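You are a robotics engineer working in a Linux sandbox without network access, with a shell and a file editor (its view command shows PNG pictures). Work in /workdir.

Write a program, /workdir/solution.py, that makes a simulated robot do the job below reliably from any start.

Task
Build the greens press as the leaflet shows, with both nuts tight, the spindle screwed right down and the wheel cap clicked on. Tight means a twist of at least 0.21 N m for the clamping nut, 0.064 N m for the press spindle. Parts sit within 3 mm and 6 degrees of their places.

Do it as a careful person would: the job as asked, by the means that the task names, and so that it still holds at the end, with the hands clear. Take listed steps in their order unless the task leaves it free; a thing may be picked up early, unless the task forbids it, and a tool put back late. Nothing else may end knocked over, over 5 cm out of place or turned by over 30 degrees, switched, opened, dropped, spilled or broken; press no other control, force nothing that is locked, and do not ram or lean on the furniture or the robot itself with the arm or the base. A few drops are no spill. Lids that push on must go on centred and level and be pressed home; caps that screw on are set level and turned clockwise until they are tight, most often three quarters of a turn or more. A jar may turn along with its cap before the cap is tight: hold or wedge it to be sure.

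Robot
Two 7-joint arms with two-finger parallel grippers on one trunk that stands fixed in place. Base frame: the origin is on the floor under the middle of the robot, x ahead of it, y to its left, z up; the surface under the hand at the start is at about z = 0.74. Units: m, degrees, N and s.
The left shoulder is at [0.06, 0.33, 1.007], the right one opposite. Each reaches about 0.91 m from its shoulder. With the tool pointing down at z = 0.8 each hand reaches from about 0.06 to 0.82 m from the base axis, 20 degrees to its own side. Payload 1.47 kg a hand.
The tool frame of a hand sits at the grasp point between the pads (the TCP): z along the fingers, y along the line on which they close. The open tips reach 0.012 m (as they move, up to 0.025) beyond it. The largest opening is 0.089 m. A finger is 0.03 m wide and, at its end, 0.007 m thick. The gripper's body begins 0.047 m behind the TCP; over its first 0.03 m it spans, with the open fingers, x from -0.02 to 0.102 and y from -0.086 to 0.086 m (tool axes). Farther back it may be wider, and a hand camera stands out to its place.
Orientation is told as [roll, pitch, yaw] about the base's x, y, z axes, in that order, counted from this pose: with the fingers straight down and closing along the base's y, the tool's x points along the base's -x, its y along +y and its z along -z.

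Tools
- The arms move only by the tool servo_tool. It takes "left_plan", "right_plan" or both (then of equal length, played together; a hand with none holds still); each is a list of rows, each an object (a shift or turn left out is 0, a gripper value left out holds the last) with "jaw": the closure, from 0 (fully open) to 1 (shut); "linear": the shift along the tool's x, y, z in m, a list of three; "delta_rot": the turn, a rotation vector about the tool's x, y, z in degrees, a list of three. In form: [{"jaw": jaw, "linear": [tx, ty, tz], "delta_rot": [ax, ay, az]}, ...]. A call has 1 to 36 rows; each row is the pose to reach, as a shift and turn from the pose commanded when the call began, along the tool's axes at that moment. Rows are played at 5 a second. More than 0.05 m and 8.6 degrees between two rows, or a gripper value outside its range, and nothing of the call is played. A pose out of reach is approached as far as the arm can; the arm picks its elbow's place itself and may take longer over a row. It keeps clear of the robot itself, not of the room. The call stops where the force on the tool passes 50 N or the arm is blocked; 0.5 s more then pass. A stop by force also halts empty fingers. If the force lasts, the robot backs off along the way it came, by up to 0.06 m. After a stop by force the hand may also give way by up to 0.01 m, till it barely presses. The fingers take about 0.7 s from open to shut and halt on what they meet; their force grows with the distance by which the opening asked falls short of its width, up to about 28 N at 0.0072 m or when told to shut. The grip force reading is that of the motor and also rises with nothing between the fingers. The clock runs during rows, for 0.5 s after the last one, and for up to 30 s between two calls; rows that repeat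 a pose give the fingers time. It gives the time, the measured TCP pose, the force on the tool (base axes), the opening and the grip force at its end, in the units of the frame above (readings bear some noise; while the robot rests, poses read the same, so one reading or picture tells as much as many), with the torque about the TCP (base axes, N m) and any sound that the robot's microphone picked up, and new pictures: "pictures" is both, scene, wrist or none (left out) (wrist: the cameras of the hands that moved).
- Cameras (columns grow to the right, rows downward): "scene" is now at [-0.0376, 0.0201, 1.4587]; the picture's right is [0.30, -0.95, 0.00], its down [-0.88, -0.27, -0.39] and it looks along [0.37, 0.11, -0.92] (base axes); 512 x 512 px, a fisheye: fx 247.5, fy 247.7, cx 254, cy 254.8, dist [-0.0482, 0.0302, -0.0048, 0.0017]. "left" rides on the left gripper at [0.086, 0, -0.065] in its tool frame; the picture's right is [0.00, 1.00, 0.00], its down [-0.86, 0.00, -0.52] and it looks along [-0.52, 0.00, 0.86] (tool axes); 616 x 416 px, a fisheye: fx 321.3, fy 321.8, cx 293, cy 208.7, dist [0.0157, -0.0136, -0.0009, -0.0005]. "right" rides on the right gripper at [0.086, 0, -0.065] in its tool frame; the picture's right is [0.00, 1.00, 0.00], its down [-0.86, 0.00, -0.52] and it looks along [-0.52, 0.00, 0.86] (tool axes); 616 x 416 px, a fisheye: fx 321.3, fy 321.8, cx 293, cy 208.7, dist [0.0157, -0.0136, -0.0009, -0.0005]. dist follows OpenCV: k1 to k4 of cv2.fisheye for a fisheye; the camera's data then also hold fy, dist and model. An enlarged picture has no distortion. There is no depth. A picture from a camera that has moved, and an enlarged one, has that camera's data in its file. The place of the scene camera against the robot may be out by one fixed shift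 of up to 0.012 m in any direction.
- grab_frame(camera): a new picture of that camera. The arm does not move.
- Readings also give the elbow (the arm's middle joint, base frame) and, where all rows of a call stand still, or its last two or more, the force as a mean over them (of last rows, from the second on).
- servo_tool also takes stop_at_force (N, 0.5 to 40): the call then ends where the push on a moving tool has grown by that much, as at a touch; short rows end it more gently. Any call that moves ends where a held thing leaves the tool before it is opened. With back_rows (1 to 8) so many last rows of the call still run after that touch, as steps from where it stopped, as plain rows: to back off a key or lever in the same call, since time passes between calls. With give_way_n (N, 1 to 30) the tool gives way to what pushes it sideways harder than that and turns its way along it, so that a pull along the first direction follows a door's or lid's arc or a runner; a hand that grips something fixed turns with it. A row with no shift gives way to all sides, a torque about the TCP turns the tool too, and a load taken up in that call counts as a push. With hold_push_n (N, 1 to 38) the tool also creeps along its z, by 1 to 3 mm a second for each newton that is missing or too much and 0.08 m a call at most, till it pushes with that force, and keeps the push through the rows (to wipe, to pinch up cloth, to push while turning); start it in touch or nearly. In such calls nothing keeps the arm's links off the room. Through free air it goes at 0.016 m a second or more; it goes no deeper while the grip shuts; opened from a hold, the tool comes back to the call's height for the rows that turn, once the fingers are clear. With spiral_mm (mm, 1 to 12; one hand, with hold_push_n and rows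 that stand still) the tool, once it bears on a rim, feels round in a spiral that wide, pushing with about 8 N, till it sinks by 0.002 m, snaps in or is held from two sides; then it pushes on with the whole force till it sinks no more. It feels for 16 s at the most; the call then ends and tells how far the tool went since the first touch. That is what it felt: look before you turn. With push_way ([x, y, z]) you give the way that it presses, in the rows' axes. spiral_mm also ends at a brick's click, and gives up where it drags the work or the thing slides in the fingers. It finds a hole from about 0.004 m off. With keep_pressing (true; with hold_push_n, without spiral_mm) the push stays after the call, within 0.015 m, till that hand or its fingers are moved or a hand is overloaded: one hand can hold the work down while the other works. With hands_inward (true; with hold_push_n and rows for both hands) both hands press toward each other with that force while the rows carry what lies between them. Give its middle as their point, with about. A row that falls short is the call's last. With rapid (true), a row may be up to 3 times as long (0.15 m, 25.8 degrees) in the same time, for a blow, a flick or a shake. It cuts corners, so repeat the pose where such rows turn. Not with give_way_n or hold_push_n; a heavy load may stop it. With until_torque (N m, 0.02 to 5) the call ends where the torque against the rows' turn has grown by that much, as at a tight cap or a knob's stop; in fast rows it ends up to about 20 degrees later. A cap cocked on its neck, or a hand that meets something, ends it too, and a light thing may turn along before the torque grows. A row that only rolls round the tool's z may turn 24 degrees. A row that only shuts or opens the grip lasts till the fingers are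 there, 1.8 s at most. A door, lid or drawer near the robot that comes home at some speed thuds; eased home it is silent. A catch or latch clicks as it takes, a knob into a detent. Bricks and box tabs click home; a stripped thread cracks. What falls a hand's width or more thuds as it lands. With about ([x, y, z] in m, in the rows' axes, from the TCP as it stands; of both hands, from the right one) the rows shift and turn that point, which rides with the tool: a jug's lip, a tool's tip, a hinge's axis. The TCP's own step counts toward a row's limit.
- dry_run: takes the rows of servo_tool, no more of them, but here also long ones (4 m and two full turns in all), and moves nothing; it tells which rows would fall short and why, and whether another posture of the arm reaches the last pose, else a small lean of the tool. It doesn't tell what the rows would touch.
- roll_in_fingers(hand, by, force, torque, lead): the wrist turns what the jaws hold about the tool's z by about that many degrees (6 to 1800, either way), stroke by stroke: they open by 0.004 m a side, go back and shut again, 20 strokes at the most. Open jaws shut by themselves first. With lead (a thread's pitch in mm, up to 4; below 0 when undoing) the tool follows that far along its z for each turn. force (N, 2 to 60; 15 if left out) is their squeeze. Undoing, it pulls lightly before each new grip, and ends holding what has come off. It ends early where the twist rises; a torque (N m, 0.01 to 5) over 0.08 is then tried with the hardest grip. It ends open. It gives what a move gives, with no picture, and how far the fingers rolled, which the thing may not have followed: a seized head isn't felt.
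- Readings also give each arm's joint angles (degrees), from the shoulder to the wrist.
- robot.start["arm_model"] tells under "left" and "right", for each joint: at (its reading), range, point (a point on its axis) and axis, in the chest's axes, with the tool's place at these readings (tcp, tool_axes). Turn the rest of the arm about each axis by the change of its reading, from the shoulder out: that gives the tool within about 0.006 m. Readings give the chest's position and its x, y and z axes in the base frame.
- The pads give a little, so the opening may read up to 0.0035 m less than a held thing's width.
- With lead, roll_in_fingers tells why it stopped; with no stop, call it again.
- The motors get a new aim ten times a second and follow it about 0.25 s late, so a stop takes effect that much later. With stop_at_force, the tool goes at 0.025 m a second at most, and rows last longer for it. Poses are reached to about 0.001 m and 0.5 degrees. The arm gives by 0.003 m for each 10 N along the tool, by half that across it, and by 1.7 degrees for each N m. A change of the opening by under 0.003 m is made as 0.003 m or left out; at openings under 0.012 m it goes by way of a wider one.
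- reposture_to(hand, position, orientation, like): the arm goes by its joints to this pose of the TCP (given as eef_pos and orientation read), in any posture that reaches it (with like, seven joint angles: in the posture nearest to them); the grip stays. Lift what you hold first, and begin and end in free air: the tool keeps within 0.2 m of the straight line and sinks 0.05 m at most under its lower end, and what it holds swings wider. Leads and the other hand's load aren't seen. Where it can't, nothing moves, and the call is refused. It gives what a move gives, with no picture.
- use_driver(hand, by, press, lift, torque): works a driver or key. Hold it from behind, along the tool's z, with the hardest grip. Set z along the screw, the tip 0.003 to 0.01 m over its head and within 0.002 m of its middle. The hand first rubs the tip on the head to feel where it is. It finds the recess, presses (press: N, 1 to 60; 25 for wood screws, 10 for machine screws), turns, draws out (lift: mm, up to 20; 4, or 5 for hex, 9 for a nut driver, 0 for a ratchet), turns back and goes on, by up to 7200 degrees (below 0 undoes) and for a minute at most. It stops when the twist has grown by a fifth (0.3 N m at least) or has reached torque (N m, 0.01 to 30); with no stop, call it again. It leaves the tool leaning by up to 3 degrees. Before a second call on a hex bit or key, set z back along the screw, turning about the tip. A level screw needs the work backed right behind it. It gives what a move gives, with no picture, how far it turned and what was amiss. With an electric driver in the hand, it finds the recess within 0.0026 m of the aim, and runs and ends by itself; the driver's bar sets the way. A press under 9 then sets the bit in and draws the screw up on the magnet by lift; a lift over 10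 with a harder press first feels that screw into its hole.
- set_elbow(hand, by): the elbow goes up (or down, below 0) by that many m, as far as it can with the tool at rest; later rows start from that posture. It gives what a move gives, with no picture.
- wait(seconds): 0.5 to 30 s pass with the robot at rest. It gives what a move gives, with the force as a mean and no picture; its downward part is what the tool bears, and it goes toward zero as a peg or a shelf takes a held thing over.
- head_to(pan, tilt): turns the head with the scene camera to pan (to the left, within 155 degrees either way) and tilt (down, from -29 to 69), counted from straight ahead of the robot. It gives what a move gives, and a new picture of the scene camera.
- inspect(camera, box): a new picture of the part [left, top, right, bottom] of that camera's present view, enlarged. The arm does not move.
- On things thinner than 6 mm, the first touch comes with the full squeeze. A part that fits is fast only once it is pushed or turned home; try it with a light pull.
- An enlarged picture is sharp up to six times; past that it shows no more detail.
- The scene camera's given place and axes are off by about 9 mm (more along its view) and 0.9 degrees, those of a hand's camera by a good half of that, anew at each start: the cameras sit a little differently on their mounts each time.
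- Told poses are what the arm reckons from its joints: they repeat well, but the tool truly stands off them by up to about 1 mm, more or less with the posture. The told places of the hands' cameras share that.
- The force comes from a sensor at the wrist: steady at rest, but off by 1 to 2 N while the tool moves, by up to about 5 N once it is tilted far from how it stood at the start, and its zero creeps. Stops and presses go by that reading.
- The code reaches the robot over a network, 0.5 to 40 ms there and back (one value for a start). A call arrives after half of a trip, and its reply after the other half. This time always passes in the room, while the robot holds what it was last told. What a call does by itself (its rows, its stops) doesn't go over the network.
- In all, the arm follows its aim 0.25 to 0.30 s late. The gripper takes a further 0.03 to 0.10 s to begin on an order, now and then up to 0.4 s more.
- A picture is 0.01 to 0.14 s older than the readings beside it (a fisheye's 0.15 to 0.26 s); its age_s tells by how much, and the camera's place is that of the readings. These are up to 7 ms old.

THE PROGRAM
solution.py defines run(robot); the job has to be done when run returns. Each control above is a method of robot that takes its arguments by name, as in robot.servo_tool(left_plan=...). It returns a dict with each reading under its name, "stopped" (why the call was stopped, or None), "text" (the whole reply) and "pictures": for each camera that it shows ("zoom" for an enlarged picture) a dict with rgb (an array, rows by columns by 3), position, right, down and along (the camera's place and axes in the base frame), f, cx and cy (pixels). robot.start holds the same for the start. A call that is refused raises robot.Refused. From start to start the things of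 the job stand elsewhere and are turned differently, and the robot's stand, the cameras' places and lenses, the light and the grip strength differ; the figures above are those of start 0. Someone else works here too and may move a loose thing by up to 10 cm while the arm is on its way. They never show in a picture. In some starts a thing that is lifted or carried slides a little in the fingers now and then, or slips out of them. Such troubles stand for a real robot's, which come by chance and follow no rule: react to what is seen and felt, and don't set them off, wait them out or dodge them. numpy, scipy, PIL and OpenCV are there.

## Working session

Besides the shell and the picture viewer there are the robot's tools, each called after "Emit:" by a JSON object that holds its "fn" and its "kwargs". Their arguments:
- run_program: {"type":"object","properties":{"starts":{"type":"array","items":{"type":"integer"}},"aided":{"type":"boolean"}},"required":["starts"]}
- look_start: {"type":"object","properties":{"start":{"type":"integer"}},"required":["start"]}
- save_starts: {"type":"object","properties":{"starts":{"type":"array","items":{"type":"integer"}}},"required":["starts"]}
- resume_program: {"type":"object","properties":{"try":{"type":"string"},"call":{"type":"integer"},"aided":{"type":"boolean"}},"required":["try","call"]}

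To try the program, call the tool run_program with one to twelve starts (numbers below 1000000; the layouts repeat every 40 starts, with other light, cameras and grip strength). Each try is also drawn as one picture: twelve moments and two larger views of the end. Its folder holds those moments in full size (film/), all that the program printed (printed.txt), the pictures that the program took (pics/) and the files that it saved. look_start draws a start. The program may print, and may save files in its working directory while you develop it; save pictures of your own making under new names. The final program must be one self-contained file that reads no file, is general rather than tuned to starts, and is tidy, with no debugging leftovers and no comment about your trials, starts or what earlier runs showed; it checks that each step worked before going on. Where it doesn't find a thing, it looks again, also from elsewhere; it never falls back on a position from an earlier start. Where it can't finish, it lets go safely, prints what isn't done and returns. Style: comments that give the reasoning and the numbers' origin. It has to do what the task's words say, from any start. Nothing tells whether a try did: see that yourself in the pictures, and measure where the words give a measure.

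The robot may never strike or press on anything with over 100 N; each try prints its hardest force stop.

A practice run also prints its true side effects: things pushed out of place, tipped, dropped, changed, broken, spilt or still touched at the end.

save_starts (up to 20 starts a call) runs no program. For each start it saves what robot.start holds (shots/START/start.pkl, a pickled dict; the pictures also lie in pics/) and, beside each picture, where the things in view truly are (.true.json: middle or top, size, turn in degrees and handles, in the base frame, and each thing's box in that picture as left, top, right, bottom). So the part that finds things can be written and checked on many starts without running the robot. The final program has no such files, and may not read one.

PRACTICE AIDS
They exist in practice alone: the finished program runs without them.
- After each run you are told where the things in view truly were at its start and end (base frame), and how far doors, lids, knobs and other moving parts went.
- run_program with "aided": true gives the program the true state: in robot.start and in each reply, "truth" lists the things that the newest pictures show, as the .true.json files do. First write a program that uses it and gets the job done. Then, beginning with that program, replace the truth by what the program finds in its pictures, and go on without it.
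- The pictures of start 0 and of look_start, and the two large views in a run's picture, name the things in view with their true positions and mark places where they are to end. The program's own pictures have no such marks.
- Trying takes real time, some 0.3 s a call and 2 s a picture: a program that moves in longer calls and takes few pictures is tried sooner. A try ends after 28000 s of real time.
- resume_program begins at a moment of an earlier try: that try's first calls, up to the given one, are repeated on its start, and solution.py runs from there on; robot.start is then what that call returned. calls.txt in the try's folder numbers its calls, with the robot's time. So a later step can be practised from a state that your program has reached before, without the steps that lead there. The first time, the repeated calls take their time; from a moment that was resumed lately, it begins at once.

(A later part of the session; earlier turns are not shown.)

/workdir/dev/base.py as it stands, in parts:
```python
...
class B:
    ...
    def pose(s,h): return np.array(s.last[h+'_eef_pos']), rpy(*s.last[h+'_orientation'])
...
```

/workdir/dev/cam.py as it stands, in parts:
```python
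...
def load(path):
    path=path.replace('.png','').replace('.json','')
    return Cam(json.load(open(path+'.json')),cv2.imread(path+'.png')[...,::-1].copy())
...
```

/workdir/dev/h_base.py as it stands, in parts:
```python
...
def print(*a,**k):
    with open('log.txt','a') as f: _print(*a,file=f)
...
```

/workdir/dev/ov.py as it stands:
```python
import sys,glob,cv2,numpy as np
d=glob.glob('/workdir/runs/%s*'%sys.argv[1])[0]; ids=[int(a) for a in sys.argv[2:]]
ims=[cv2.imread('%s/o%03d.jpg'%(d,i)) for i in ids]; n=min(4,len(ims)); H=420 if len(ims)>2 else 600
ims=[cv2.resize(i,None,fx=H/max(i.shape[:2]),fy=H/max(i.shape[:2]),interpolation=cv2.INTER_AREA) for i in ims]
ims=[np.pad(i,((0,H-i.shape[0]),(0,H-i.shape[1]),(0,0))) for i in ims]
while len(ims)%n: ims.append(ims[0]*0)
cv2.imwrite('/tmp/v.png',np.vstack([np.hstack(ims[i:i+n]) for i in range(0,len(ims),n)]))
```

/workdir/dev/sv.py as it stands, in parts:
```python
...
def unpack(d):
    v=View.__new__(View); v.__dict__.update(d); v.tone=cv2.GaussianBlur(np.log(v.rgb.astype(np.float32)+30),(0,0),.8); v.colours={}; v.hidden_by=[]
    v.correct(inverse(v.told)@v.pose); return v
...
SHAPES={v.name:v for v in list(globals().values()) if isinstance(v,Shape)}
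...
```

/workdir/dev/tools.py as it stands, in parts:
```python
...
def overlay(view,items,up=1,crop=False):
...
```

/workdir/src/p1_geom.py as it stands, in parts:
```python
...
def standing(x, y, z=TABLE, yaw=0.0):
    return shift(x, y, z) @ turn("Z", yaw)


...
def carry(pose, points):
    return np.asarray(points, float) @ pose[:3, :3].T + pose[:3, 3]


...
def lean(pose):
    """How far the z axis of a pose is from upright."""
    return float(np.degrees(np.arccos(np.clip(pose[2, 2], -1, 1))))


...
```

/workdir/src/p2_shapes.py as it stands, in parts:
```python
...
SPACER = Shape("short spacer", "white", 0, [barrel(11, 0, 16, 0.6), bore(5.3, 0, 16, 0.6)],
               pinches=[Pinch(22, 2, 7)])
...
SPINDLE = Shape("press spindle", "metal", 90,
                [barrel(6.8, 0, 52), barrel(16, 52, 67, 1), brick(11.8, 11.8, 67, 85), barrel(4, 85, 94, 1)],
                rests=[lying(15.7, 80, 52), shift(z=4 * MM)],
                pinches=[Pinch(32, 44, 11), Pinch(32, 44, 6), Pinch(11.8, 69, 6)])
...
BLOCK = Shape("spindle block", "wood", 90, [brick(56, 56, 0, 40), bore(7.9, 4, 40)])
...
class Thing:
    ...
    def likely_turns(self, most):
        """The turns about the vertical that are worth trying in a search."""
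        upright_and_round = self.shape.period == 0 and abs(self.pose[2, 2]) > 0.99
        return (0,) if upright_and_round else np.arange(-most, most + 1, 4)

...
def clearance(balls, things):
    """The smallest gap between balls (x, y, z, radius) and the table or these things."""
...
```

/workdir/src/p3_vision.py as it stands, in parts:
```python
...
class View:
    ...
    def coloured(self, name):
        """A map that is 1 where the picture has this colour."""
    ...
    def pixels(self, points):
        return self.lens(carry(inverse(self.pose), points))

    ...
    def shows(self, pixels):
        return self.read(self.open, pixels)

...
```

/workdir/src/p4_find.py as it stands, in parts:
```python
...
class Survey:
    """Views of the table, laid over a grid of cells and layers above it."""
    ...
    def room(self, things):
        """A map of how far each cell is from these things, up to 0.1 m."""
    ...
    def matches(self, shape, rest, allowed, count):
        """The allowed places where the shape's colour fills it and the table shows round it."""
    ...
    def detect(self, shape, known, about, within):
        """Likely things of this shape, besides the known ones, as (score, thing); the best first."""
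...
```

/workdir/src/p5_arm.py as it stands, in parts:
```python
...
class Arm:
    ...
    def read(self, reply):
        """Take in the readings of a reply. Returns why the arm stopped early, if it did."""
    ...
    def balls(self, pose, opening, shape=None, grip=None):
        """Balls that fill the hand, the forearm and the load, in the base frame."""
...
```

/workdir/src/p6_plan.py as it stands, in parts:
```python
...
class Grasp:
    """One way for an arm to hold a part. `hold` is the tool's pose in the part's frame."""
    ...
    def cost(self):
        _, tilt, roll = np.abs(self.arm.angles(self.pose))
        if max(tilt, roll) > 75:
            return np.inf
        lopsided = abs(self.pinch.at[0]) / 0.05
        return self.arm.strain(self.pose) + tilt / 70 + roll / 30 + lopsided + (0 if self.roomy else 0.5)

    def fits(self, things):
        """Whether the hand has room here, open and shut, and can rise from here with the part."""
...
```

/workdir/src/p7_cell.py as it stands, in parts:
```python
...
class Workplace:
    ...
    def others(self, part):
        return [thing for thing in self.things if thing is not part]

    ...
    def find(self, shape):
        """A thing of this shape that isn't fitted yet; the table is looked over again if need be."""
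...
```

```bash
cd /workdir && sed -n '/STATE 0/,$p' runs/022_start63/log.txt | grep -v set_e | cut -c1-200 | head -120
```

```text
STATE 0 call 48
  o1 locate_stand stand [1.2 -1.8 0.0|0.0 0.0 0.7] 0.83
  o4 locate_stand stand [1.0 0.4 0.0|0.0 0.0 -0.8] 0.61
stand [0.6606 0.0864] 96.6532528806032
dish left [15. -0. -0.] [-68.  -0.  -0.] True True t173
  o5 sight dish [-3.4 -2.4 0.0|0.0 0.0 0.0] 0.61
  o6 feel_load dish [-0.2 -0.5 0.0|-0.0 0.0 -0.0] 0.63
    load [-0.4 0.6 -0.8|1.0 0.7 0.0] 0.7604166666666666 w3.6
  o7 aim_at stand [-0.9 0.2 0.0|0.0 0.0 0.0] 0.73
  o8 let_go dish [-0.0 -0.8 0.0|0.0 -0.0 0.0] 0.82
  off [-0.9 -0.5 0.0|0.0 0.0 0.0] [0.6597 0.0859]
STATE dish call 69
trivet left [37. -0. -0.] [-38.  -0.  -0.] True True t199
  o9 sight trivet [-9.5 -8.4 0.0|0.0 0.0 7.8] 0.18
TROUBLE the cross trivet isn't where it was
trivet left [39. -0. -0.] [-38.  -0.  -0.] True True t227
  o10 sight trivet [-1.8 -0.0 0.0|0.0 0.0 0.0] 0.67
  o11 feel_load trivet [-0.8 0.3 0.0|0.0 0.0 0.7] 0.79
    load [-0.8 0.3 0.0|-0.0 0.0 0.7] 0.7908496732026143 w12.0
  o12 aim_at dish [0.4 -0.2 0.0|0.0 0.0 0.0] 0.83
   #102 servo l {'stop_at_force': 5} z39.9 F [0.1, 0.0, 0.3] w 0.012 stopped in row 18 (left hand): FORCE;  
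  o13 let_go trivet [0.2 0.3 0.0|0.0 -0.0 0.1] 0.73
  off [0.4 -0.2 0.0|0.0 0.0 0.0] [0.6601 0.0857]
STATE trivet call 106
cup left [-15.  -0.  -0.] [-83.  -0.  -0.] True True t249
  o14 sight cup [-2.0 -2.5 0.0|0.0 0.0 0.0] 0.76
  o15 feel_load cup [-0.8 0.7 0.0|-0.0 0.0 0.0] 0.84
    load [-0.8 0.7 -0.0|-0.0 0.0 0.0] 0.8442622950819673 w4.4
  o16 aim_at dish [-0.5 -0.0 0.0|0.0 0.0 0.0] 0.85
  o17 let_go cup [-0.0 0.2 0.0|0.0 0.0 0.0] 0.82
  off [-0.5 -0.8 0.0|0.0 0.0 0.0] [0.6592 0.0852]
STATE cup call 120
plate left [-30.  30.  -0.] [ 7. 30. -0.] True True t271
  o18 sight plate [-2.3 -1.0 0.0|0.0 0.0 0.0] 0.94
  o19 feel_load plate [-0.3 -0.2 0.0|0.0 0.0 0.1] 0.96
    load [-0.3 -0.2 0.0|0.0 -0.0 0.1] 0.9618320610687023 w23.7
  o20 aim_at cup [-2.4 -2.3 0.0|0.0 0.0 0.0] 1.00
   #130 servo l {'stop_at_force': 5} z104.8 F [0.0, 0.5, 1.4] w 0.0237 stopped in row 29 (left hand): FORCE;  
  o21 let_go plate [-0.0 0.4 0.0|0.0 -0.0 -0.0] 0.92
  off [-2.1 -1.5 0.0|0.0 0.0 0.0] [0.6571 0.0836]
STATE plate call 134
s1 left [15. 30. -0.] [-38.  30.  -0.] True True t294
  o22 sight sleeve [-1.0 -2.6 0.0|0.0 0.0 -0.0] 0.96
  o23 feel_load sleeve [-0.2 0.1 0.0|0.0 -0.0 0.3] 0.94
    load [-0.2 0.1 0.0|0.0 0.0 0.3] 0.937007874015748 w22.0
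  o24 aim_at stand [-2.5 -1.6 0.0|0.0 0.0 0.0] 0.72
  o25 let_go sleeve [0.0 0.1 0.0|0.0 0.0 -0.0] 0.98
  off [-3.2 -0.8 0.0|0.0 0.0 0.0] [0.6453 0.1899]
STATE s1 call 149
s2 left [15. 30. -0.] [-38.  30.  -0.] True True t326
  o26 sight sleeve [-1.9 0.5 0.0|0.0 0.0 -0.0] 0.95
  o27 feel_load sleeve [-0.5 -0.4 0.0|0.0 0.0 -0.1] 0.81
    load [-0.9 -0.9 0.0|-0.5 0.4 -0.0] 0.9897959183673469 w22.0
  o28 aim_at stand [-0.5 -1.2 0.0|0.0 0.0 0.0] 0.61
   #160 servo l {'stop_at_force': 5} z138.3 F [-0.5, 1.1, 1.0] w 0.022 stopped in row 23 (left hand): FORCE;  
  o29 let_go sleeve [0.5 -0.1 0.0|0.0 0.0 -0.0] 0.97
  off [-0.2 -1.0 0.0|0.0 0.0 0.0] [ 0.6726 -0.0189]
STATE s2 call 166
  o30 locate_stand stand [-0.8 0.1 0.0|0.0 0.0 0.8] 0.87
  o33 locate_stand stand [0.4 -0.1 0.0|0.0 0.0 -0.6] 0.69
stand [0.6603 0.0864] 96.88843197114836
beam1 left [-89.  -0.  -0.] [-83.  -0.  -0.] True True t368
  o34 sight beam [-1.0 -1.7 0.0|0.0 0.0 0.7] 0.96
  o35 feel_load beam [-0.6 0.4 0.0|0.0 -0.0 -0.0] 0.97
    load [-0.6 0.4 0.0|0.0 -0.0 -0.0] 0.967479674796748 w40.0
   #180 servo l {'stop_at_force': 5} z175.2 F [-0.3, -0.2, -2.5] w 0.04 stopped in row 20 (left hand): FORCE;  
   #182 servo l {'stop_at_force': 10} z173.9 F [0.4, -0.8, -2.2] w 0.04 stopped in row 5 (left hand): FORCE;  
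   #183 servo l {'hold_push_n': 8, 'spiral_mm': 4} z168.9 F [-0.3, 0.7, -1.4] w 0.04 the left tool went since the first touch: [-0.0007, 0.0004, -0.0049] | stopped in row 5 (left hand): it sank and be
   #185 servo l {'stop_at_force': 10} z169.1 F [-3.1, 0.6, -1.6] w 0.04 stopped in row 3 (left hand): FORCE;  
   #186 servo l {'hold_push_n': 8, 'spiral_mm': 4} z167.9 F [6.2, -9.1, 1.7] w 0.04 the left tool went since the first touch: [-0.0002, 0.0015, -0.0009] 
   #188 servo l {'stop_at_force': 10} z167.9 F [0.3, -0.5, -1.6] w 0.0404 stopped in row 4 (left hand): FORCE;  
   #189 servo l {'hold_push_n': 8, 'spiral_mm': 4} z166.1 F [-4.2, 0.0, 6.9] w 0.04 the left tool went since the first touch: [0.0002, 0.0006, -0.0019] 
   #191 servo l {'stop_at_force': 10} z165.9 F [1.6, -1.4, -1.1] w 0.04 stopped in row 4 (left hand): FORCE;  
   #192 servo l {'hold_push_n': 8, 'spiral_mm': 4} z163.5 F [-15.6, -0.9, 10.1] w 0.04 the left tool went since the first touch: [0.0007, 0.0002, -0.0025] 
   #194 servo l {'stop_at_force': 10} z163.3 F [-2.4, -0.4, 0.8] w 0.04 stopped in row 4 (left hand): FORCE;  
   #195 servo l {'hold_push_n': 8, 'spiral_mm': 4} z142.2 F [0.6, -0.1, -0.1] w 0.04 the left tool went since the first touch: [-0.0006, 0.0005, -0.0208] | stopped in row 5 (left hand): it sank and be
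TROUBLE the cross beam sticks -3 mm above its seat
  o36 feel_load beam [-1.4 1.2 0.0|0.0 0.0 -0.6] 0.56
    load [1.4 0.5 2.0|0.3 4.0 0.3] 0.941747572815534 w40.0
   #203 servo l {'stop_at_force': 5} z25.8 F [0.2, 0.6, -2.3] w 0.04 stopped in row 11 (left hand): FORCE;  
   #205 servo l {'stop_at_force': 10} z25.8 F [0.4, 0.5, -2.2] w 0.04 stopped in row 3 (left hand): FORCE;  
   #206 servo l {'hold_push_n': 8, 'spiral_mm': 4} z25.7 F [-3.6, -2.5, 8.4] w 0.04 the left tool went since the first touch: [-0.0004, 0.001, 0.0] 
   #208 servo l {'stop_at_force': 10} z25.7 F [0.3, 0.9, -1.6] w 0.04 stopped in row 3 (left hand): FORCE;  
   #209 servo l {'hold_push_n': 8, 'spiral_mm': 4} z25.7 F [0.7, 2.5, 3.9] w 0.04 the left tool went since the first touch: [0.0003, 0.0005, 0.0001] 
   #212 servo l {'hold_push_n': 8, 'spiral_mm': 4} z25.9 F [-1.3, 1.2, 5.7] w 0.04 the left tool went since the first touch: [-0.0003, 0.0005, 0.0] 
   #214 servo l {'stop_at_force': 10} z25.8 F [0.2, 0.8, -0.5] w 0.04 stopped in row 3 (left hand): FORCE;  
   #215 servo l {'hold_push_n': 8, 'spiral_mm': 4} z25.5 F [-3.2, 2.9, 8.1] w 0.04 the left tool went since the first touch: [-0.0002, 0.0013, 0.0] 
   #217 servo l {'stop_at_force': 10} z25.6 F [0.2, 0.5, -1.7] w 0.04 stopped in row 3 (left hand): FORCE;  
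   #218 servo l {'hold_push_n': 8, 'spiral_mm': 4} z25.7 F [2.0, 3.2, 3.5] w 0.04 the left tool went since the first touch: [0.0004, 0.0003, 0.0001] 
Traceback (most recent call last):
  File "solution.py", line 1388, in run
    if w.move_part(pick,place,done[mate] if last and sh is not BEAM else None) and last: break
       ~~~~~~~~~~~^^^^^^^^^^^^^^^^^^^^^^^^^^^^^^^^^^^^^^^^^^^^^^^^^^^^^^^^^^^^
  File "solution.py", line 1240, in move_part
    self.lower(pick.arm, seat)
    ~~~~~~~~~~^^^^^^^^^^^^^^^^
  File "solution.py", line 1222, in lower
    raise Trouble(f"the {arm.load.shape.name} sticks {(arm.pose[2, 3] - goal[2, 3]) / MM:.0f} mm above its seat")
<run_path>.Trouble: the cross beam sticks -3 mm above its seat

During handling of the above exception, another exception occurred:

Traceback (most recent call last):
  File "solution.py", line 1389, in run
    except Trouble as e: say('TROUBLE',e); w.recover()
                                           ~~~~~~~~~^^
  File "solution.py", line 1250, in recover
    self.put_aside(arm)
    ~~~~~~~~~~~~~~^^^^^
  File "solution.py", line 1267, in put_aside
    self.lower(arm, self.aim_at(arm, seat, None))
    ~~~~~~~~~~^^^^^^^^^^^^^^^^^^^^^^^^^^^^^^^^^^^
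  File "solution.py", line 1222, in lower
    raise Trouble(f"the {arm.load.shape.name} sticks {(arm.pose[2, 3] - goal[2, 3]) / MM:.0f} mm above its seat")
<run_path>.Trouble: the cross beam sticks 3 mm above its seat

jmax [ 82.6  53.4  56.2 142.5  36.2 101.3 141.1] calls 219 t 684.498318195343
```

```bash
cd /workdir && sed -n '/STATE 0/,$p' runs/022_start73/log.txt | grep -v "set_e\|feel_load\|sight" | cut -c1-170 | head -150
```

```text
STATE 0 call 56
  o1 locate_stand stand [-1.5 0.1 0.0|0.0 0.0 0.8] 0.81
  o4 locate_stand stand [1.2 -0.5 0.0|0.0 0.0 -0.9] 0.54
stand [0.5757 0.1476] 84.73478302386569
dish left [-0. -0. -0.] [-65.  -0.  -0.] True True t166
    load [-1.3 0.5 0.0|-0.0 0.0 0.1] 0.6475770925110133 w4.3
  o7 aim_at stand [-0.2 -0.6 0.0|0.0 0.0 0.0] 0.35
  o8 let_go dish [-1.7 -1.2 0.0|0.0 -0.0 0.0] 0.51
  off [-1.1 -0.6 0.0|0.0 0.0 0.0] [0.5746 0.1471]
STATE dish call 78
trivet left [26. -0. -0.] [-50.  -0.  -0.] True True t187
    load [-2.3 -0.6 0.0|0.0 -0.0 -0.1] 0.5476190476190477 w12.1
  o11 aim_at dish [-1.5 0.1 0.0|0.0 0.0 0.0] 0.75
  o12 let_go trivet [0.1 0.4 0.0|-0.0 -0.0 0.5] 0.68
  off [-0.7 0.7 0.0|0.0 0.0 0.0] [0.5738 0.1477]
STATE trivet call 93
cup left [30. -0. -0.] [-65.  -0.  -0.] True True t209
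    load [-0.0 -1.2 0.0|-0.0 -0.0 0.0] 0.5560538116591929 w4.3
  o15 aim_at dish [-1.6 -0.2 0.0|0.0 0.0 0.0] 0.69
  o16 let_go cup [-0.3 -0.1 0.0|0.0 -0.0 0.0] 0.67
  off [-2.6 -0.6 0.0|0.0 0.0 0.0] [0.572  0.1464]
STATE cup call 107
plate left [-45.  10.  -0.] [-20.  10.  -0.] True True t231
    load [0.3 -0.7 0.0|-0.0 0.0 -0.0] 0.7315436241610739 w23.9
  o19 aim_at cup [-0.7 0.1 0.0|0.0 0.0 0.0] 0.77
  o20 let_go plate [-0.5 0.5 0.0|0.0 0.0 0.0] 0.81
  off [-0.3 0.5 0.0|0.0 0.0 0.0] [0.5717 0.1469]
STATE plate call 121
s1 left [45. 30. -0.] [25. 30. -0.] True True t251
    load [0.1 -0.2 0.0|0.0 0.0 0.0] 0.8712328767123287 w20.9
  o23 aim_at stand [-1.8 -1.6 0.0|0.0 0.0 0.0] 0.71
  o24 let_go sleeve [0.0 0.2 0.0|0.0 -0.0 0.0] 0.97
  off [-1.3 -1.3 0.0|0.0 0.0 0.0] [0.584  0.2509]
STATE s1 call 136
s2 left [-0. 30. -0.] [-65.  30.  -0.] True True t284
    load [-0.3 -0.7 0.1|0.3 -0.2 0.0] 0.9258241758241759 w20.9
  o27 aim_at stand [-1.8 -0.3 0.0|0.0 0.0 0.0] 0.50
  o28 let_go sleeve [0.1 -0.5 0.0|-0.0 -0.0 -0.0] 0.98
  off [-1.9 -0.8 0.0|0.0 0.0 0.0] [0.5641 0.0423]
STATE s2 call 152
  o29 locate_stand stand [-1.1 0.2 0.0|0.0 0.0 0.8] 0.88
  o32 locate_stand stand [-2.1 -0.8 0.0|0.0 0.0 -1.0] 0.48
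stand [0.5725 0.1471] 84.56182068683124
beam1 left [-83.  -0.  -0.] [-95.  -0.   0.] True True t323
    load [-0.7 0.3 -1.1|0.3 -0.1 0.2] 0.9629629629629629 w40.0
   #167 servo l {'stop_at_force': 5} z180.2 F [2.9, 0.4, -3.3] w 0.04 stopped in row 20 (left hand): FORCE;  
   #169 servo l {'stop_at_force': 10} z163.4 F [3.6, 0.8, -4.3] w 0.04 stopped in row 9 (left hand): FORCE;  
   #171 servo l {'stop_at_force': 10} z155.1 F [3.5, 0.9, -2.6] w 0.04 stopped in row 7 (left hand): FORCE;  
  o35 let_go beam [-0.4 -0.3 0.0|0.0 -0.0 0.8] 0.92
  off [1.5 0.1 0.0|0.0 0.0 0.0] [0.5739 0.1471]
STATE beam1 call 179
sp1 left [-60.  -0.  -0.] [-5. -0. -0.] True True t396
    load [0.0 -0.3 0.0|-0.0 0.0 -0.0] 0.9106145251396648 w21.6
  o38 aim_at stand [0.7 0.4 0.0|0.0 0.0 0.0] 0.77
  o39 let_go spacer [0.3 0.2 0.0|0.0 0.0 0.0] 0.92
  off [1.1 0.5 0.0|0.0 0.0 0.0] [0.5835 0.2521]
STATE sp1 call 210
sp2 left [-60.  -0.  -0.] [-35.  -0.  -0.] True True t491
    load [-0.9 0.0 0.0|-0.0 0.0 0.0] 0.8580246913580247 w20.3
  o42 aim_at stand [2.0 0.5 0.0|0.0 0.0 0.0] 0.68
  o43 let_go spacer [1.5 0.2 0.0|-0.0 0.0 -0.0] 0.87
  off [2.6 0.5 0.0|0.0 0.0 0.0] [0.5651 0.043 ]
STATE sp2 call 282
bush left [-66.  30.  -0.] [-5. 30. -0.] True True t517
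    load [0.7 -0.6 -2.0|0.3 -1.6 0.3] 0.8620689655172413 w36.0
  o46 aim_at beam [1.0 -0.5 0.0|0.0 0.0 0.0] 0.57
   #292 servo l {'stop_at_force': 5} z169.5 F [0.5, 0.0, -1.7] w 0.036 stopped in row 12 (left hand): FORCE;  
   #295 servo l {'hold_push_n': 8, 'spiral_mm': 4} z164.9 F [4.1, 8.4, 6.1] w 0.036 the left tool went since the first touch: [-0.003, -0.0017, -0.0042] 
  o47 let_go bush [-0.2 1.2 0.0|0.0 -0.0 0.2] 0.82
  off [-0.6 -1.0 0.0|0.0 0.0 0.0] [0.5734 0.1461]
STATE bush call 301
  o48 locate_stand stand [2.3 0.3 0.0|0.0 0.0 1.1] 0.89
  o51 locate_stand stand [0.3 0.4 0.0|0.0 0.0 -0.6] 0.64
stand [0.575  0.1477] 84.9838780070933
beam2 left [-93.  -0.   0.] [-95.  -0.  -0.] False True t598
    load [-1.0 -0.3 -1.2|0.4 -0.1 0.3] 0.926605504587156 w40.0
   #315 servo l {'stop_at_force': 5} z180.0 F [0.4, 0.0, -2.0] w 0.04 stopped in row 19 (left hand): FORCE;  
   #317 servo l {'stop_at_force': 10} z180.1 F [0.2, 0.1, -2.3] w 0.04 stopped in row 4 (left hand): FORCE;  
   #318 servo l {'hold_push_n': 8, 'spiral_mm': 4} z175.4 F [0.6, -0.2, -1.1] w 0.04 the left tool went since the first touch: [-0.0011, 0.0002, -0.004] | stopped in row 
  o54 let_go beam [0.2 0.8 0.0|0.0 -0.0 0.3] 0.80
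  off [-0.4 0.1 0.0|0.0 0.0 0.0] [0.5746 0.1479]
STATE beam2 call 324
w1 left [-60.  -0.  -0.] [-5. -0. -0.] True True t663
    load [-0.9 -0.1 -1.3|0.1 1.0 -0.0] 0.8104838709677419 w25.6
  o57 aim_at stand [-0.5 -0.6 0.0|0.0 0.0 0.0] 0.75
   #335 servo l {'stop_at_force': 5} z206.9 F [0.5, 0.2, 0.3] w 0.0256 stopped in row 9 (left hand): FORCE;  
   #337 servo l {'stop_at_force': 10} z203.4 F [0.6, 0.1, -0.3] w 0.0239 stopped in row 5 (left hand): FORCE;  
   #339 servo l {'stop_at_force': 10} z199.0 F [0.4, -0.1, 0.4] w 0.0239 stopped in row 5 (left hand): FORCE;  
   #341 servo l {'stop_at_force': 10} z199.0 F [0.2, -0.1, 0.1] w 0.0239 stopped in row 4 (left hand): FORCE;  
   #342 servo l {'hold_push_n': 8, 'spiral_mm': 4} z187.1 F [0.6, 0.0, 1.0] w 0.0239 the left tool went since the first touch: [-0.0009, -0.0007, -0.0116] | stopped in ro
  o58 let_go washer [-0.9 -0.1 0.0|0.0 0.0 0.0] 0.90
  off [-2.6 -1.0 0.0|0.0 0.0 0.0] [0.5816 0.2514]
STATE w1 call 348
w2 left [-60.  -0.  -0.] [-35.  -0.  -0.] True True t734
    load [-0.5 0.0 0.0|-0.0 -0.0 0.0] 0.691358024691358 w25.6
  o61 aim_at stand [-1.3 -0.2 0.0|0.0 0.0 0.0] 0.69
  o62 let_go washer [-0.3 -0.2 0.0|-0.0 0.0 -0.0] 0.91
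  off [-1.7 -0.5 0.0|0.0 0.0 0.0] [0.5641 0.0426]
STATE w2 call 363
jmax [175.2  68.8 167.5 159.9  62.9 116.7 149.6] calls 363 t 759.1507751941681
```

```bash
cd /workdir && python3 dev/ov.py 022_start63 2 3 4 9 31 32 33 35; cp /tmp/v.png /tmp/v1.png; python3 dev/ov.py 022_start73 2 3 4 46 47 49 50 51
```

```text
(no output)
```

View /tmp/v1.png

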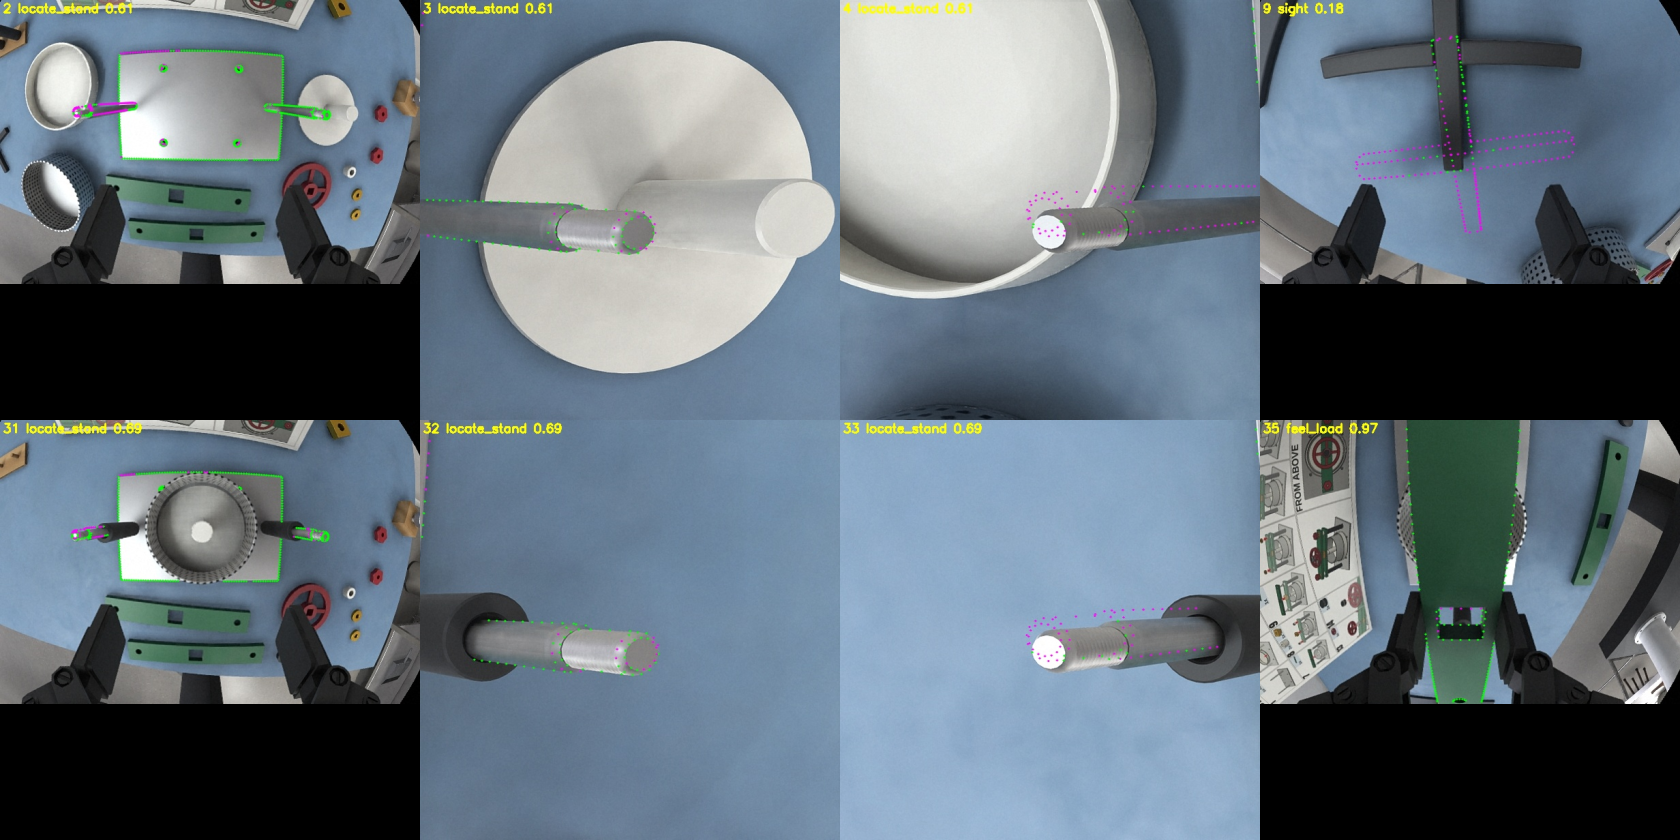

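```bash
cd /workdir && python3 - <<'EOF'
f='src/p2_shapes.py'; s=open(f).read()
s=s.replace("np.arange(-most, most + 1, 4)","np.linspace(-most, most, 1 + 2 * int(np.ceil(most / 4)))"); open(f,'w').write(s)
EOF
sed -n '/STATE beam1/,/STATE sp2/p' runs/022_start73/log.txt | cut -c1-200 | head -30; sed -n 180,283p runs/022_start73/calls.txt | cut -c1-110 | awk 'NR%6==0' | head -20; cat dev/tools.py; grep -A12 "STATE sp1" runs/022_start67/log.txt | head -5
```

```text
STATE beam1 call 179
   #182 set_e r {'by': 0.2} z339.6 F [-0.5, -0.7, 0.2] w 0.0887 right SHORT: row 1 [-135.4, -24.8, 145.1, 77.8, 0.5, 61.4, 34.5]
   #185 set_e r {'by': 0.2} z339.6 F [-0.6, -0.4, 0.7] w 0.0887 right SHORT: row 1 [-124.4, 30.3, 167.5, 130.8, -29.7, 70.2, 72.2]
   #188 set_e r {'by': 0.2} z360.1 F [0.1, -0.3, 0.6] w 0.0887 right SHORT: row 1 [-173.0, 31.8, 146.6, 118.5, -16.8, 88.9, 18.2]
sp1 left [-60.  -0.  -0.] [-5. -0. -0.] True True t396
  o36 sight spacer [-3.3 0.5 0.0|0.0 0.0 0.0] 0.99
  o37 feel_load spacer [0.0 -0.3 0.0|-0.0 0.0 -0.0] 0.91
    load [0.0 -0.3 0.0|-0.0 0.0 -0.0] 0.9106145251396648 w21.6
  o38 aim_at stand [0.7 0.4 0.0|0.0 0.0 0.0] 0.77
  o39 let_go spacer [0.3 0.2 0.0|0.0 0.0 0.0] 0.92
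  off [1.1 0.5 0.0|0.0 0.0 0.0] [0.5835 0.2521]
STATE sp1 call 210
   #213 set_e r {'by': 0.2} z339.2 F [0.0, -0.5, 0.6] w 0.0887 right SHORT: row 1 [-151.6, -16.8, 150.2, 87.6, 19.0, 56.0, -26.3]
   #216 set_e r {'by': 0.2} z339.0 F [-0.2, -0.8, 0.5] w 0.0887 right SHORT: row 1 [-143.9, 47.9, 162.2, 143.7, -15.9, 59.0, 6.5]
   #219 set_e r {'by': 0.2} z359.8 F [-0.1, 0.0, 0.2] w 0.0887 right SHORT: row 1 [-174.4, 31.3, 147.7, 118.6, -16.0, 88.4, 17.6]
   #223 set_e l {'by': 0.2} z341.2 F [0.2, 0.1, 0.0] w 0.0887 left SHORT: row 1 [-9.1, 14.1, -6.5, 89.3, -0.8, 52.6, 5.7]
   #232 set_e r {'by': 0.2} z340.2 F [-0.2, -0.7, 0.6] w 0.0887 right SHORT: row 1 [-152.0, -21.2, 158.0, 80.9, 5.0, 55.7, 7.3]
   #235 set_e r {'by': 0.2} z339.6 F [-0.2, -0.6, 0.5] w 0.0887 right SHORT: row 1 [-137.5, 37.8, 166.5, 138.0, -23.2, 59.4, 38.4]
   #238 set_e r {'by': 0.2} z361.0 F [0.0, -0.3, 0.4] w 0.0887 right SHORT: row 1 [-175.0, 31.0, 148.2, 118.4, -16.1, 88.5, 17.3]
   #240 set_e l {'by': 0.2} z339.4 F [0.3, 0.1, 0.2] w 0.0887 left SHORT: row 1 [-16.3, -28.1, -17.7, 131.2, 5.4, 55.6, -36.0]
   #252 set_e r {'by': 0.2} z339.5 F [-0.5, -0.7, 0.2] w 0.0887 right SHORT: row 1 [-136.5, -24.2, 146.8, 78.2, -0.4, 61.1, 35.2]
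   #255 set_e r {'by': 0.2} z341.1 F [-0.5, -0.3, 0.2] w 0.0887 right SHORT: row 1 [-119.4, 30.9, 163.8, 130.3, -31.8, 72.0, 74.0]
   #258 set_e r {'by': 0.2} z360.2 F [0.2, -0.1, 0.6] w 0.0887 right SHORT: row 1 [-166.7, 33.4, 143.0, 117.9, -19.6, 90.0, 21.1]
   #260 set_e l {'by': 0.2} z339.6 F [0.7, -0.1, 0.3] w 0.0887 left SHORT: row 1 [-14.4, -20.3, -29.5, 121.3, 12.4, 65.9, -67.2]
sp2 left [-60.  -0.  -0.] [-35.  -0.  -0.] True True t491
  o40 sight spacer [-2.5 -0.3 0.0|0.0 0.0 -0.0] 0.99
  o41 feel_load spacer [-0.9 0.0 0.0|-0.0 0.0 0.0] 0.86
    load [-0.9 0.0 0.0|-0.0 0.0 0.0] 0.8580246913580247 w20.3
  o42 aim_at stand [2.0 0.5 0.0|0.0 0.0 0.0] 0.68
  o43 let_go spacer [1.5 0.2 0.0|-0.0 0.0 -0.0] 0.87
185 385.9 s set_elbow
191 397.3 s servo_tool
197 408.4 s servo_tool
203 418.7 s servo_tool
209 429.1 s servo_tool
215 441.5 s servo_tool
221 449.3 s grab_frame
227 458.1 s grab_frame
233 471.4 s grab_frame
239 482.9 s servo_tool
245 490.6 s grab_frame
251 504.1 s servo_tool
257 512.7 s servo_tool
263 521.8 s grab_frame
269 534.2 s servo_tool
275 543.5 s servo_tool
281 554.2 s servo_tool
import sys,glob,pickle,json,os
sys.path.insert(0,'/workdir/dev')
import numpy as np, cv2
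from cam import tile
np.set_printoptions(precision=4,suppress=True,linewidth=200)
for f in sorted(glob.glob('/workdir/src/p*.py')): exec(compile(open(f).read(),f,'exec'))
def loadpic(path):
    path=path.replace('.png','').replace('.json','')
    d=json.load(open(path+'.json')); d['rgb']=cv2.imread(path+'.png')[...,::-1].copy(); return d
def overlay(view,items,up=1,crop=False):
    im=cv2.resize(view.rgb,None,fx=up,fy=up,interpolation=cv2.INTER_CUBIC) if up!=1 else view.rgb.copy()
    al=[]
    for shape,pose in items:
        p,w=view.edges(shape,pose)
        if not len(p): continue
        px,n=view.outline(inverse(view.pose)@pose,p,w); off,cl=view.nearest_edges(px,n,3)
        al.append(px)
        for q,o,c in zip((px+.5)*up-.5,off,cl):
            cv2.circle(im,(int(q[0]*16),int(q[1]*16)),16,(0,255,0) if c>.2 and abs(o)<1.5 else (255,0,255),-1,cv2.LINE_AA,4)
    if crop and al:
        al=np.vstack(al)*up; a=np.maximum(al.min(0)-20,0).astype(int); b=(al.max(0)+20).astype(int); im=im[a[1]:b[1],a[0]:b[0]]
    return im
STATE sp1 call 196
TROUBLE no hand can take the short spacer to its place
TROUBLE no hand can take the short spacer to its place
TROUBLE no hand can take the short spacer to its place
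TROUBLE no hand can take the short spacer to its place
```

```bash
cd /workdir && cat > dev/st.py <<'EOF'
exec(open('/workdir/dev/sv.py').read())
class Fake:
    def __init__(s): s.start=pickle.load(open('/workdir/shots/0/start.pkl','rb'))
def state(run,tag):
    folder=glob.glob(f'/workdir/runs/{run}*')[0]
    d=pickle.load(open(f'{folder}/state_{tag}.pkl','rb')); w=Workplace(Fake())
    w.things=[Thing(SHAPES[n],p) for n,p,_ in d['things']]; w.loose=[t for t,(_,_,l) in zip(w.things,d['things']) if l]
    w.survey=Survey([unpack(v) for v in pickle.load(open(f'{folder}/survey.pkl','rb'))])
    return w,({k:w.things[i] for k,i in d['extra'].items()} if d['extra'] else {})
def show(w,path='/tmp/v.png',cols=3):
    ims=[]
    for v in w.survey.views:
        v.hidden_by=[]; ims.append(overlay(v,[(t.shape,t.pose) for t in w.things]))
    while len(ims)%cols: ims.append(ims[0]*0)
    cv2.imwrite(path,np.vstack([np.hstack(ims[i:i+cols]) for i in range(0,len(ims),cols)])[...,::-1])
EOF
cat > /tmp/a.py <<'EOF'
exec(open('/workdir/dev/st.py').read())
w,_=state('022_start73','0'); show(w)
for t in w.things: print(t.shape.name,t.pose[:3,3],round(lean(t.pose)))
w,done=state('022_start67','sp1')
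for t in w.loose: print(t.shape.name,t.pose[:3,3],round(lean(t.pose)))
part=w.find(SPACER); seat=done['stand'].pose@standing(-.105,0,.132); print(seat[:3,3], done['sp1'].pose[:3,3])
L=w.arms[1]
for th in (part,Thing(SPACER,seat)):
    G=[Grasp(L,th,SPACER.pinches[0],sp,sl,True) for sp in range(0,360,15) for sl in (0,10,20,30)]
    print(sum(np.isfinite(g.cost()) for g in G),sum(np.isfinite(g.cost()) and g.fits(w.others(part)) for g in G))
    g=min(G,key=lambda g:g.cost()); b=L.balls(g.pose,g.opening)
    print([(t.shape.name,round(clearance(b,[t])*1e3,1)) for t in w.others(part) if clearance(b,[t])<.002])
EOF
python3 /tmp/a.py
```

```text
cross beam [0.3346 0.167  0.74  ] 0
cross beam [0.4329 0.1446 0.74  ] 0
hand wheel [ 0.4488 -0.0617  0.74  ] 0
press stand [0.576 0.148 0.74 ] 0
drip dish [0.559  0.4071 0.74  ] 0
press plate [ 0.612  -0.1086  0.74  ] 0
strainer cup [0.3842 0.404  0.74  ] 0
cross trivet [0.4794 0.6052 0.74  ] 0
leaflet [0.7482 0.0756 0.74  ] 0
long sleeve [0.6325 0.5333 0.748 ] 0
rack peg [0.6325 0.5333 0.74  ] 0
long sleeve [0.6484 0.5871 0.748 ] 0
rack peg [0.6484 0.5871 0.74  ] 0
spindle block [ 0.6111 -0.3039  0.74  ] 0
square bush [ 0.602  -0.2263  0.74  ] 0
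clamping nut [ 0.4783 -0.1978  0.74  ] 0
clamping nut [ 0.5013 -0.2548  0.74  ] 0
thick washer [ 0.3372 -0.2477  0.74  ] 0
thick washer [ 0.4023 -0.2533  0.74  ] 0
wheel cap [ 0.3162 -0.1356  0.74  ] 0
press spindle [ 0.6131 -0.3033  0.744 ] 0
cross beam [0.4276 0.2624 0.74  ] 0
hand wheel [0.4395 0.0259 0.74  ] 0
square bush [ 0.7852 -0.1547  0.74  ] 0
clamping nut [ 0.4701 -0.139   0.74  ] 0
clamping nut [ 0.4581 -0.0818  0.74  ] 0
thick washer [ 0.3755 -0.1031  0.74  ] 0
thick washer [ 0.3831 -0.1606  0.74  ] 0
wheel cap [0.3453 0.0477 0.74  ] 0
short spacer [0.9615 0.1661 0.74  ] 0
press spindle [ 0.6161 -0.1777  0.744 ] 0
[0.5546 0.1229 0.872 ] [0.5746 0.3321 0.872 ]
0 0
[('leaflet', np.float64(-51.5))]
77 77
[]
```

View /tmp/v.png

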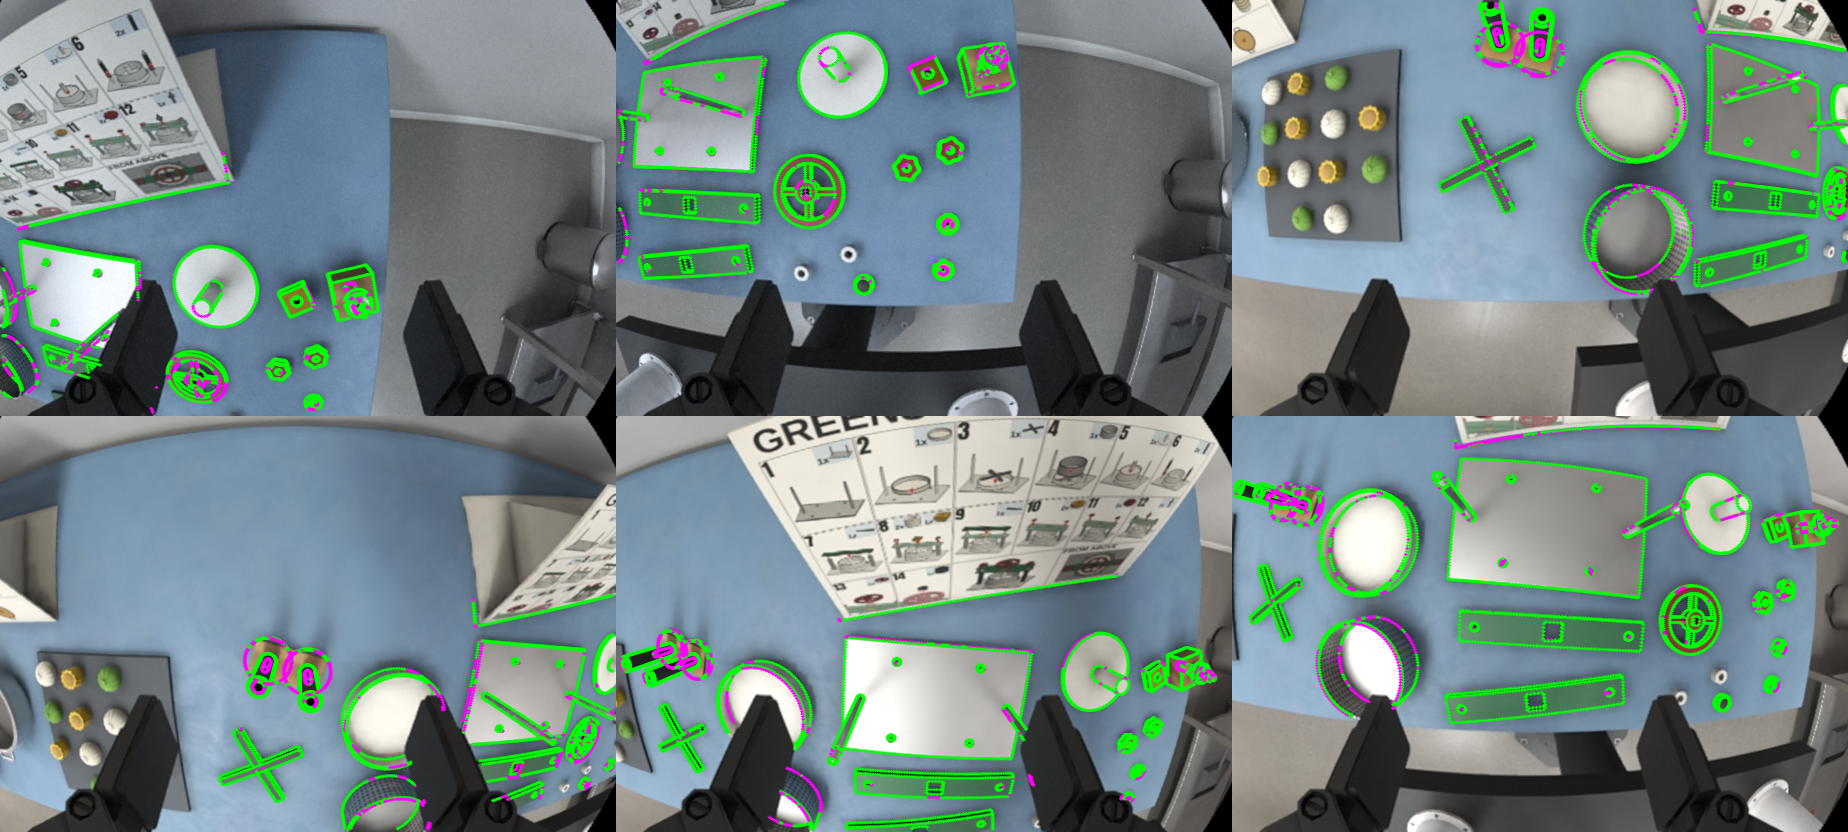

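```bash
cd /workdir && cat > /tmp/a.py <<'EOF'
exec(open('/workdir/dev/st.py').read())
for run,tr in (('022_start73',[(.332,-.049),(.362,-.119)]),('022_start67',[(.347,-.018),(.506,-.194)])):
    w,_=state(run,'0'); s=w.survey
    known=[t for t in w.things if t.shape not in(SPACER,SPINDLE)]
    allowed=((s.room([o for o in known if o.shape is not BLOCK])>0)&(cv2.dilate(s.table,np.ones((9,9)))>0)&(np.linalg.norm(s.grid,axis=2)<1))
    print([(round(float(c),2),t.pose[:2,3]) for c,t in s.matches(SPACER,np.eye(4),allowed,8)])
    print([(round(float(c),2),t.pose[:2,3]) for c,t in s.detect(SPACER,known,np.zeros(3),1)])
    for xy in tr:
        for k,v in enumerate(s.views):
            P=carry(standing(*xy),[(0.008*np.cos(a),0.008*np.sin(a),.016) for a in np.arange(8)*np.pi/4]); px=v.pixels(P)
            if not v.shows(px).all(): continue
            r,g,b=cv2.split(np.log(cv2.GaussianBlur(v.rgb.astype(np.float32),(0,0),.7)+12)); hue=np.dstack([r-b,g-(r+b)/2,(r+g+b)/3]); tb=hue[...,0]<np.percentile(hue[...,0],8)+.08; m=np.median(hue[tb],0); hue-=m
            i=px.round().astype(int); print(k,np.median(hue[i[:,1],i[:,0]],0).round(2),'table',m.round(2),v.read(v.coloured('white'),px).mean(),np.median(v.rgb[i[:,1],i[:,0]],0))
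EOF
python3 /tmp/a.py; ls runs | tr '\n' ' '; cat dev/det.py
```

```text
[(0.94, array([0.955 , 0.0025])), (0.93, array([0.9525, 0.0225])), (0.92, array([0.9475, 0.0425])), (0.91, array([0.9425, 0.0825])), (0.89, array([0.9375, 0.1025])), (0.88, array([0.935 , 0.1225])), (0.88, array([0.955, 0.125])), (0.87, array([0.93  , 0.1425]))]
[(0.0, array([0.955 , 0.0025])), (0.0, array([0.9525, 0.0225])), (0.0, array([0.9475, 0.0425])), (0.0, array([0.9425, 0.0825])), (0.0, array([0.9375, 0.1025]))]
1 [ 0.33 -0.02  0.46] table [-0.4   0.01  4.94] 1.0 [202.  215.5 232.5]
2 [ 0.23 -0.01  0.15] table [-0.3   0.02  5.09] 0.5 [164.5 174.  183.5]
3 [ 0.18 -0.01  0.16] table [-0.3   0.02  5.05] 0.375 [157.5 170.5 181. ]
4 [ 0.3  -0.01 -0.75] table [-0.3   0.02  5.05] 0.375 [62.  64.5 66.5]
5 [ 0.35 -0.01  0.34] table [-0.3   0.02  5.02] 0.75 [214.  212.5 204.5]
1 [ 0.33 -0.02  0.51] table [-0.4   0.01  4.94] 1.0 [218.5 228.  242. ]
3 [ 0.19 -0.01  0.12] table [-0.3   0.02  5.05] 0.5 [145.5 149.5 159. ]
5 [ 0.34 -0.01  0.39] table [-0.3   0.02  5.02] 1.0 [223.  221.  212.5]
[(0.9, array([0.9575, 0.235 ])), (0.89, array([0.9575, 0.2125])), (0.87, array([0.955 , 0.1925])), (0.85, array([0.9575, 0.1725])), (0.85, array([ 0.5075, -0.1925])), (0.83, array([0.9575, 0.15  ])), (0.82, array([0.96  , 0.2675])), (0.8, array([0.9575, 0.1275]))]
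[(0.74, array([ 0.5075, -0.1925])), (0.24, array([0.9615, 0.1661])), (0.0, array([0.9575, 0.235 ])), (0.0, array([0.9575, 0.2125])), (0.0, array([0.955 , 0.1925]))]
1 [ 0.33 -0.01  0.38] table [-0.33  0.02  5.04] 1.0 [219.5 224.5 227. ]
2 [ 0.32 -0.01  0.41] table [-0.3   0.01  5.  ] 1.0 [249.  248.  244.5]
3 [ 0.31 -0.01  0.35] table [-0.3   0.01  4.87] 1.0 [219.5 216.  212.5]
4 [ 0.29 -0.01  0.26] table [-0.29  0.    4.97] 0.75 [177.5 171.5 169.5]
5 [ 0.35 -0.    0.54] table [-0.29  0.    4.87] 1.0 [234.5 226.5 219. ]
0 [ 0.34 -0.    0.38] table [-0.34  0.02  4.93] 1.0 [199.  201.  203.5]
1 [ 0.35 -0.    0.42] table [-0.33  0.02  5.04] 1.0 [234.5 237.5 231.5]
4 [ 0.32 -0.01  0.33] table [-0.29  0.    4.97] 1.0 [208.  206.  204.5]
5 [ 0.34 -0.01  0.43] table [-0.29  0.    4.87] 1.0 [211.5 207.  202. ]
002_start1 004_start0 005_start0 006_start0 007_start0 008_start0 009_start13 010_start40 010_start51 011_start40 011_start41 011_start42 011_start43 011_start44 011_start45 011_start46 011_start47 011_start48 011_start49 012_start41 012_start42 012_start43 012_start46 012_start47 013_start46 014_start46 015_start46 016_start46 017_start46 018_start46 019_start46 020_start46 021_start46 022_start63 022_start67 022_start73 exec(open('/workdir/dev/sv.py').read())
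import time
ORDER=[(BEAM,2),(WHEEL,1),(STAND,1),(DISH,1),(PLATE,1),(CUP,1),(TRIVET,1),(LEAFLET,1),(SLEEVE,2),(BLOCK,1),(BUSH,1),(NUT,2),(WASHER,2),(CAP,1),(SPACER,2),(SPINDLE,1)]
for n in map(int,sys.argv[1:]):
    T=truth(n); V,_=cal_log(n)
    S=Survey(V); known=[]; out=[]; t0=time.time()
    for sh,c in ORDER:
        t=time.time(); r=S.detect(sh,known,*((known[3].pose[:3,3],.4) if sh is LEAFLET else (np.zeros(3),1.0)))
        err=[min([apart(p.pose,q) for s,q in T if s is sh]+[9]) for _,p in r[:c]]
        out.append('%s %s|%s %s%s'%(sh.name.split()[-1],' '.join('%.2f'%s for s,_ in r[:c]),' '.join('%.2f'%s for s,_ in r[c:c+1]),' '.join('%.0f'%(e*1e3) if e<9 else '-' for e in err),' %.1fs'%(time.time()-t) if time.time()-t>3 else ''))
        known+=[p for _,p in r[:c]]
        if sh is SLEEVE: known+=[Thing(PEG,shift(z=-.008)@p.pose) for _,p in r[:c]]
    print(n,'%.0fs'%(time.time()-t0),'; '.join(out),known[-1].middle(),round(bearing(known[-1].pose[:3,2])))
    for v in V: v.hidden_by=[]
    tile([overlay(v,[(k.shape,k.pose) for k in known]) for v in V],3,f'/tmp/d{n}.png')
```

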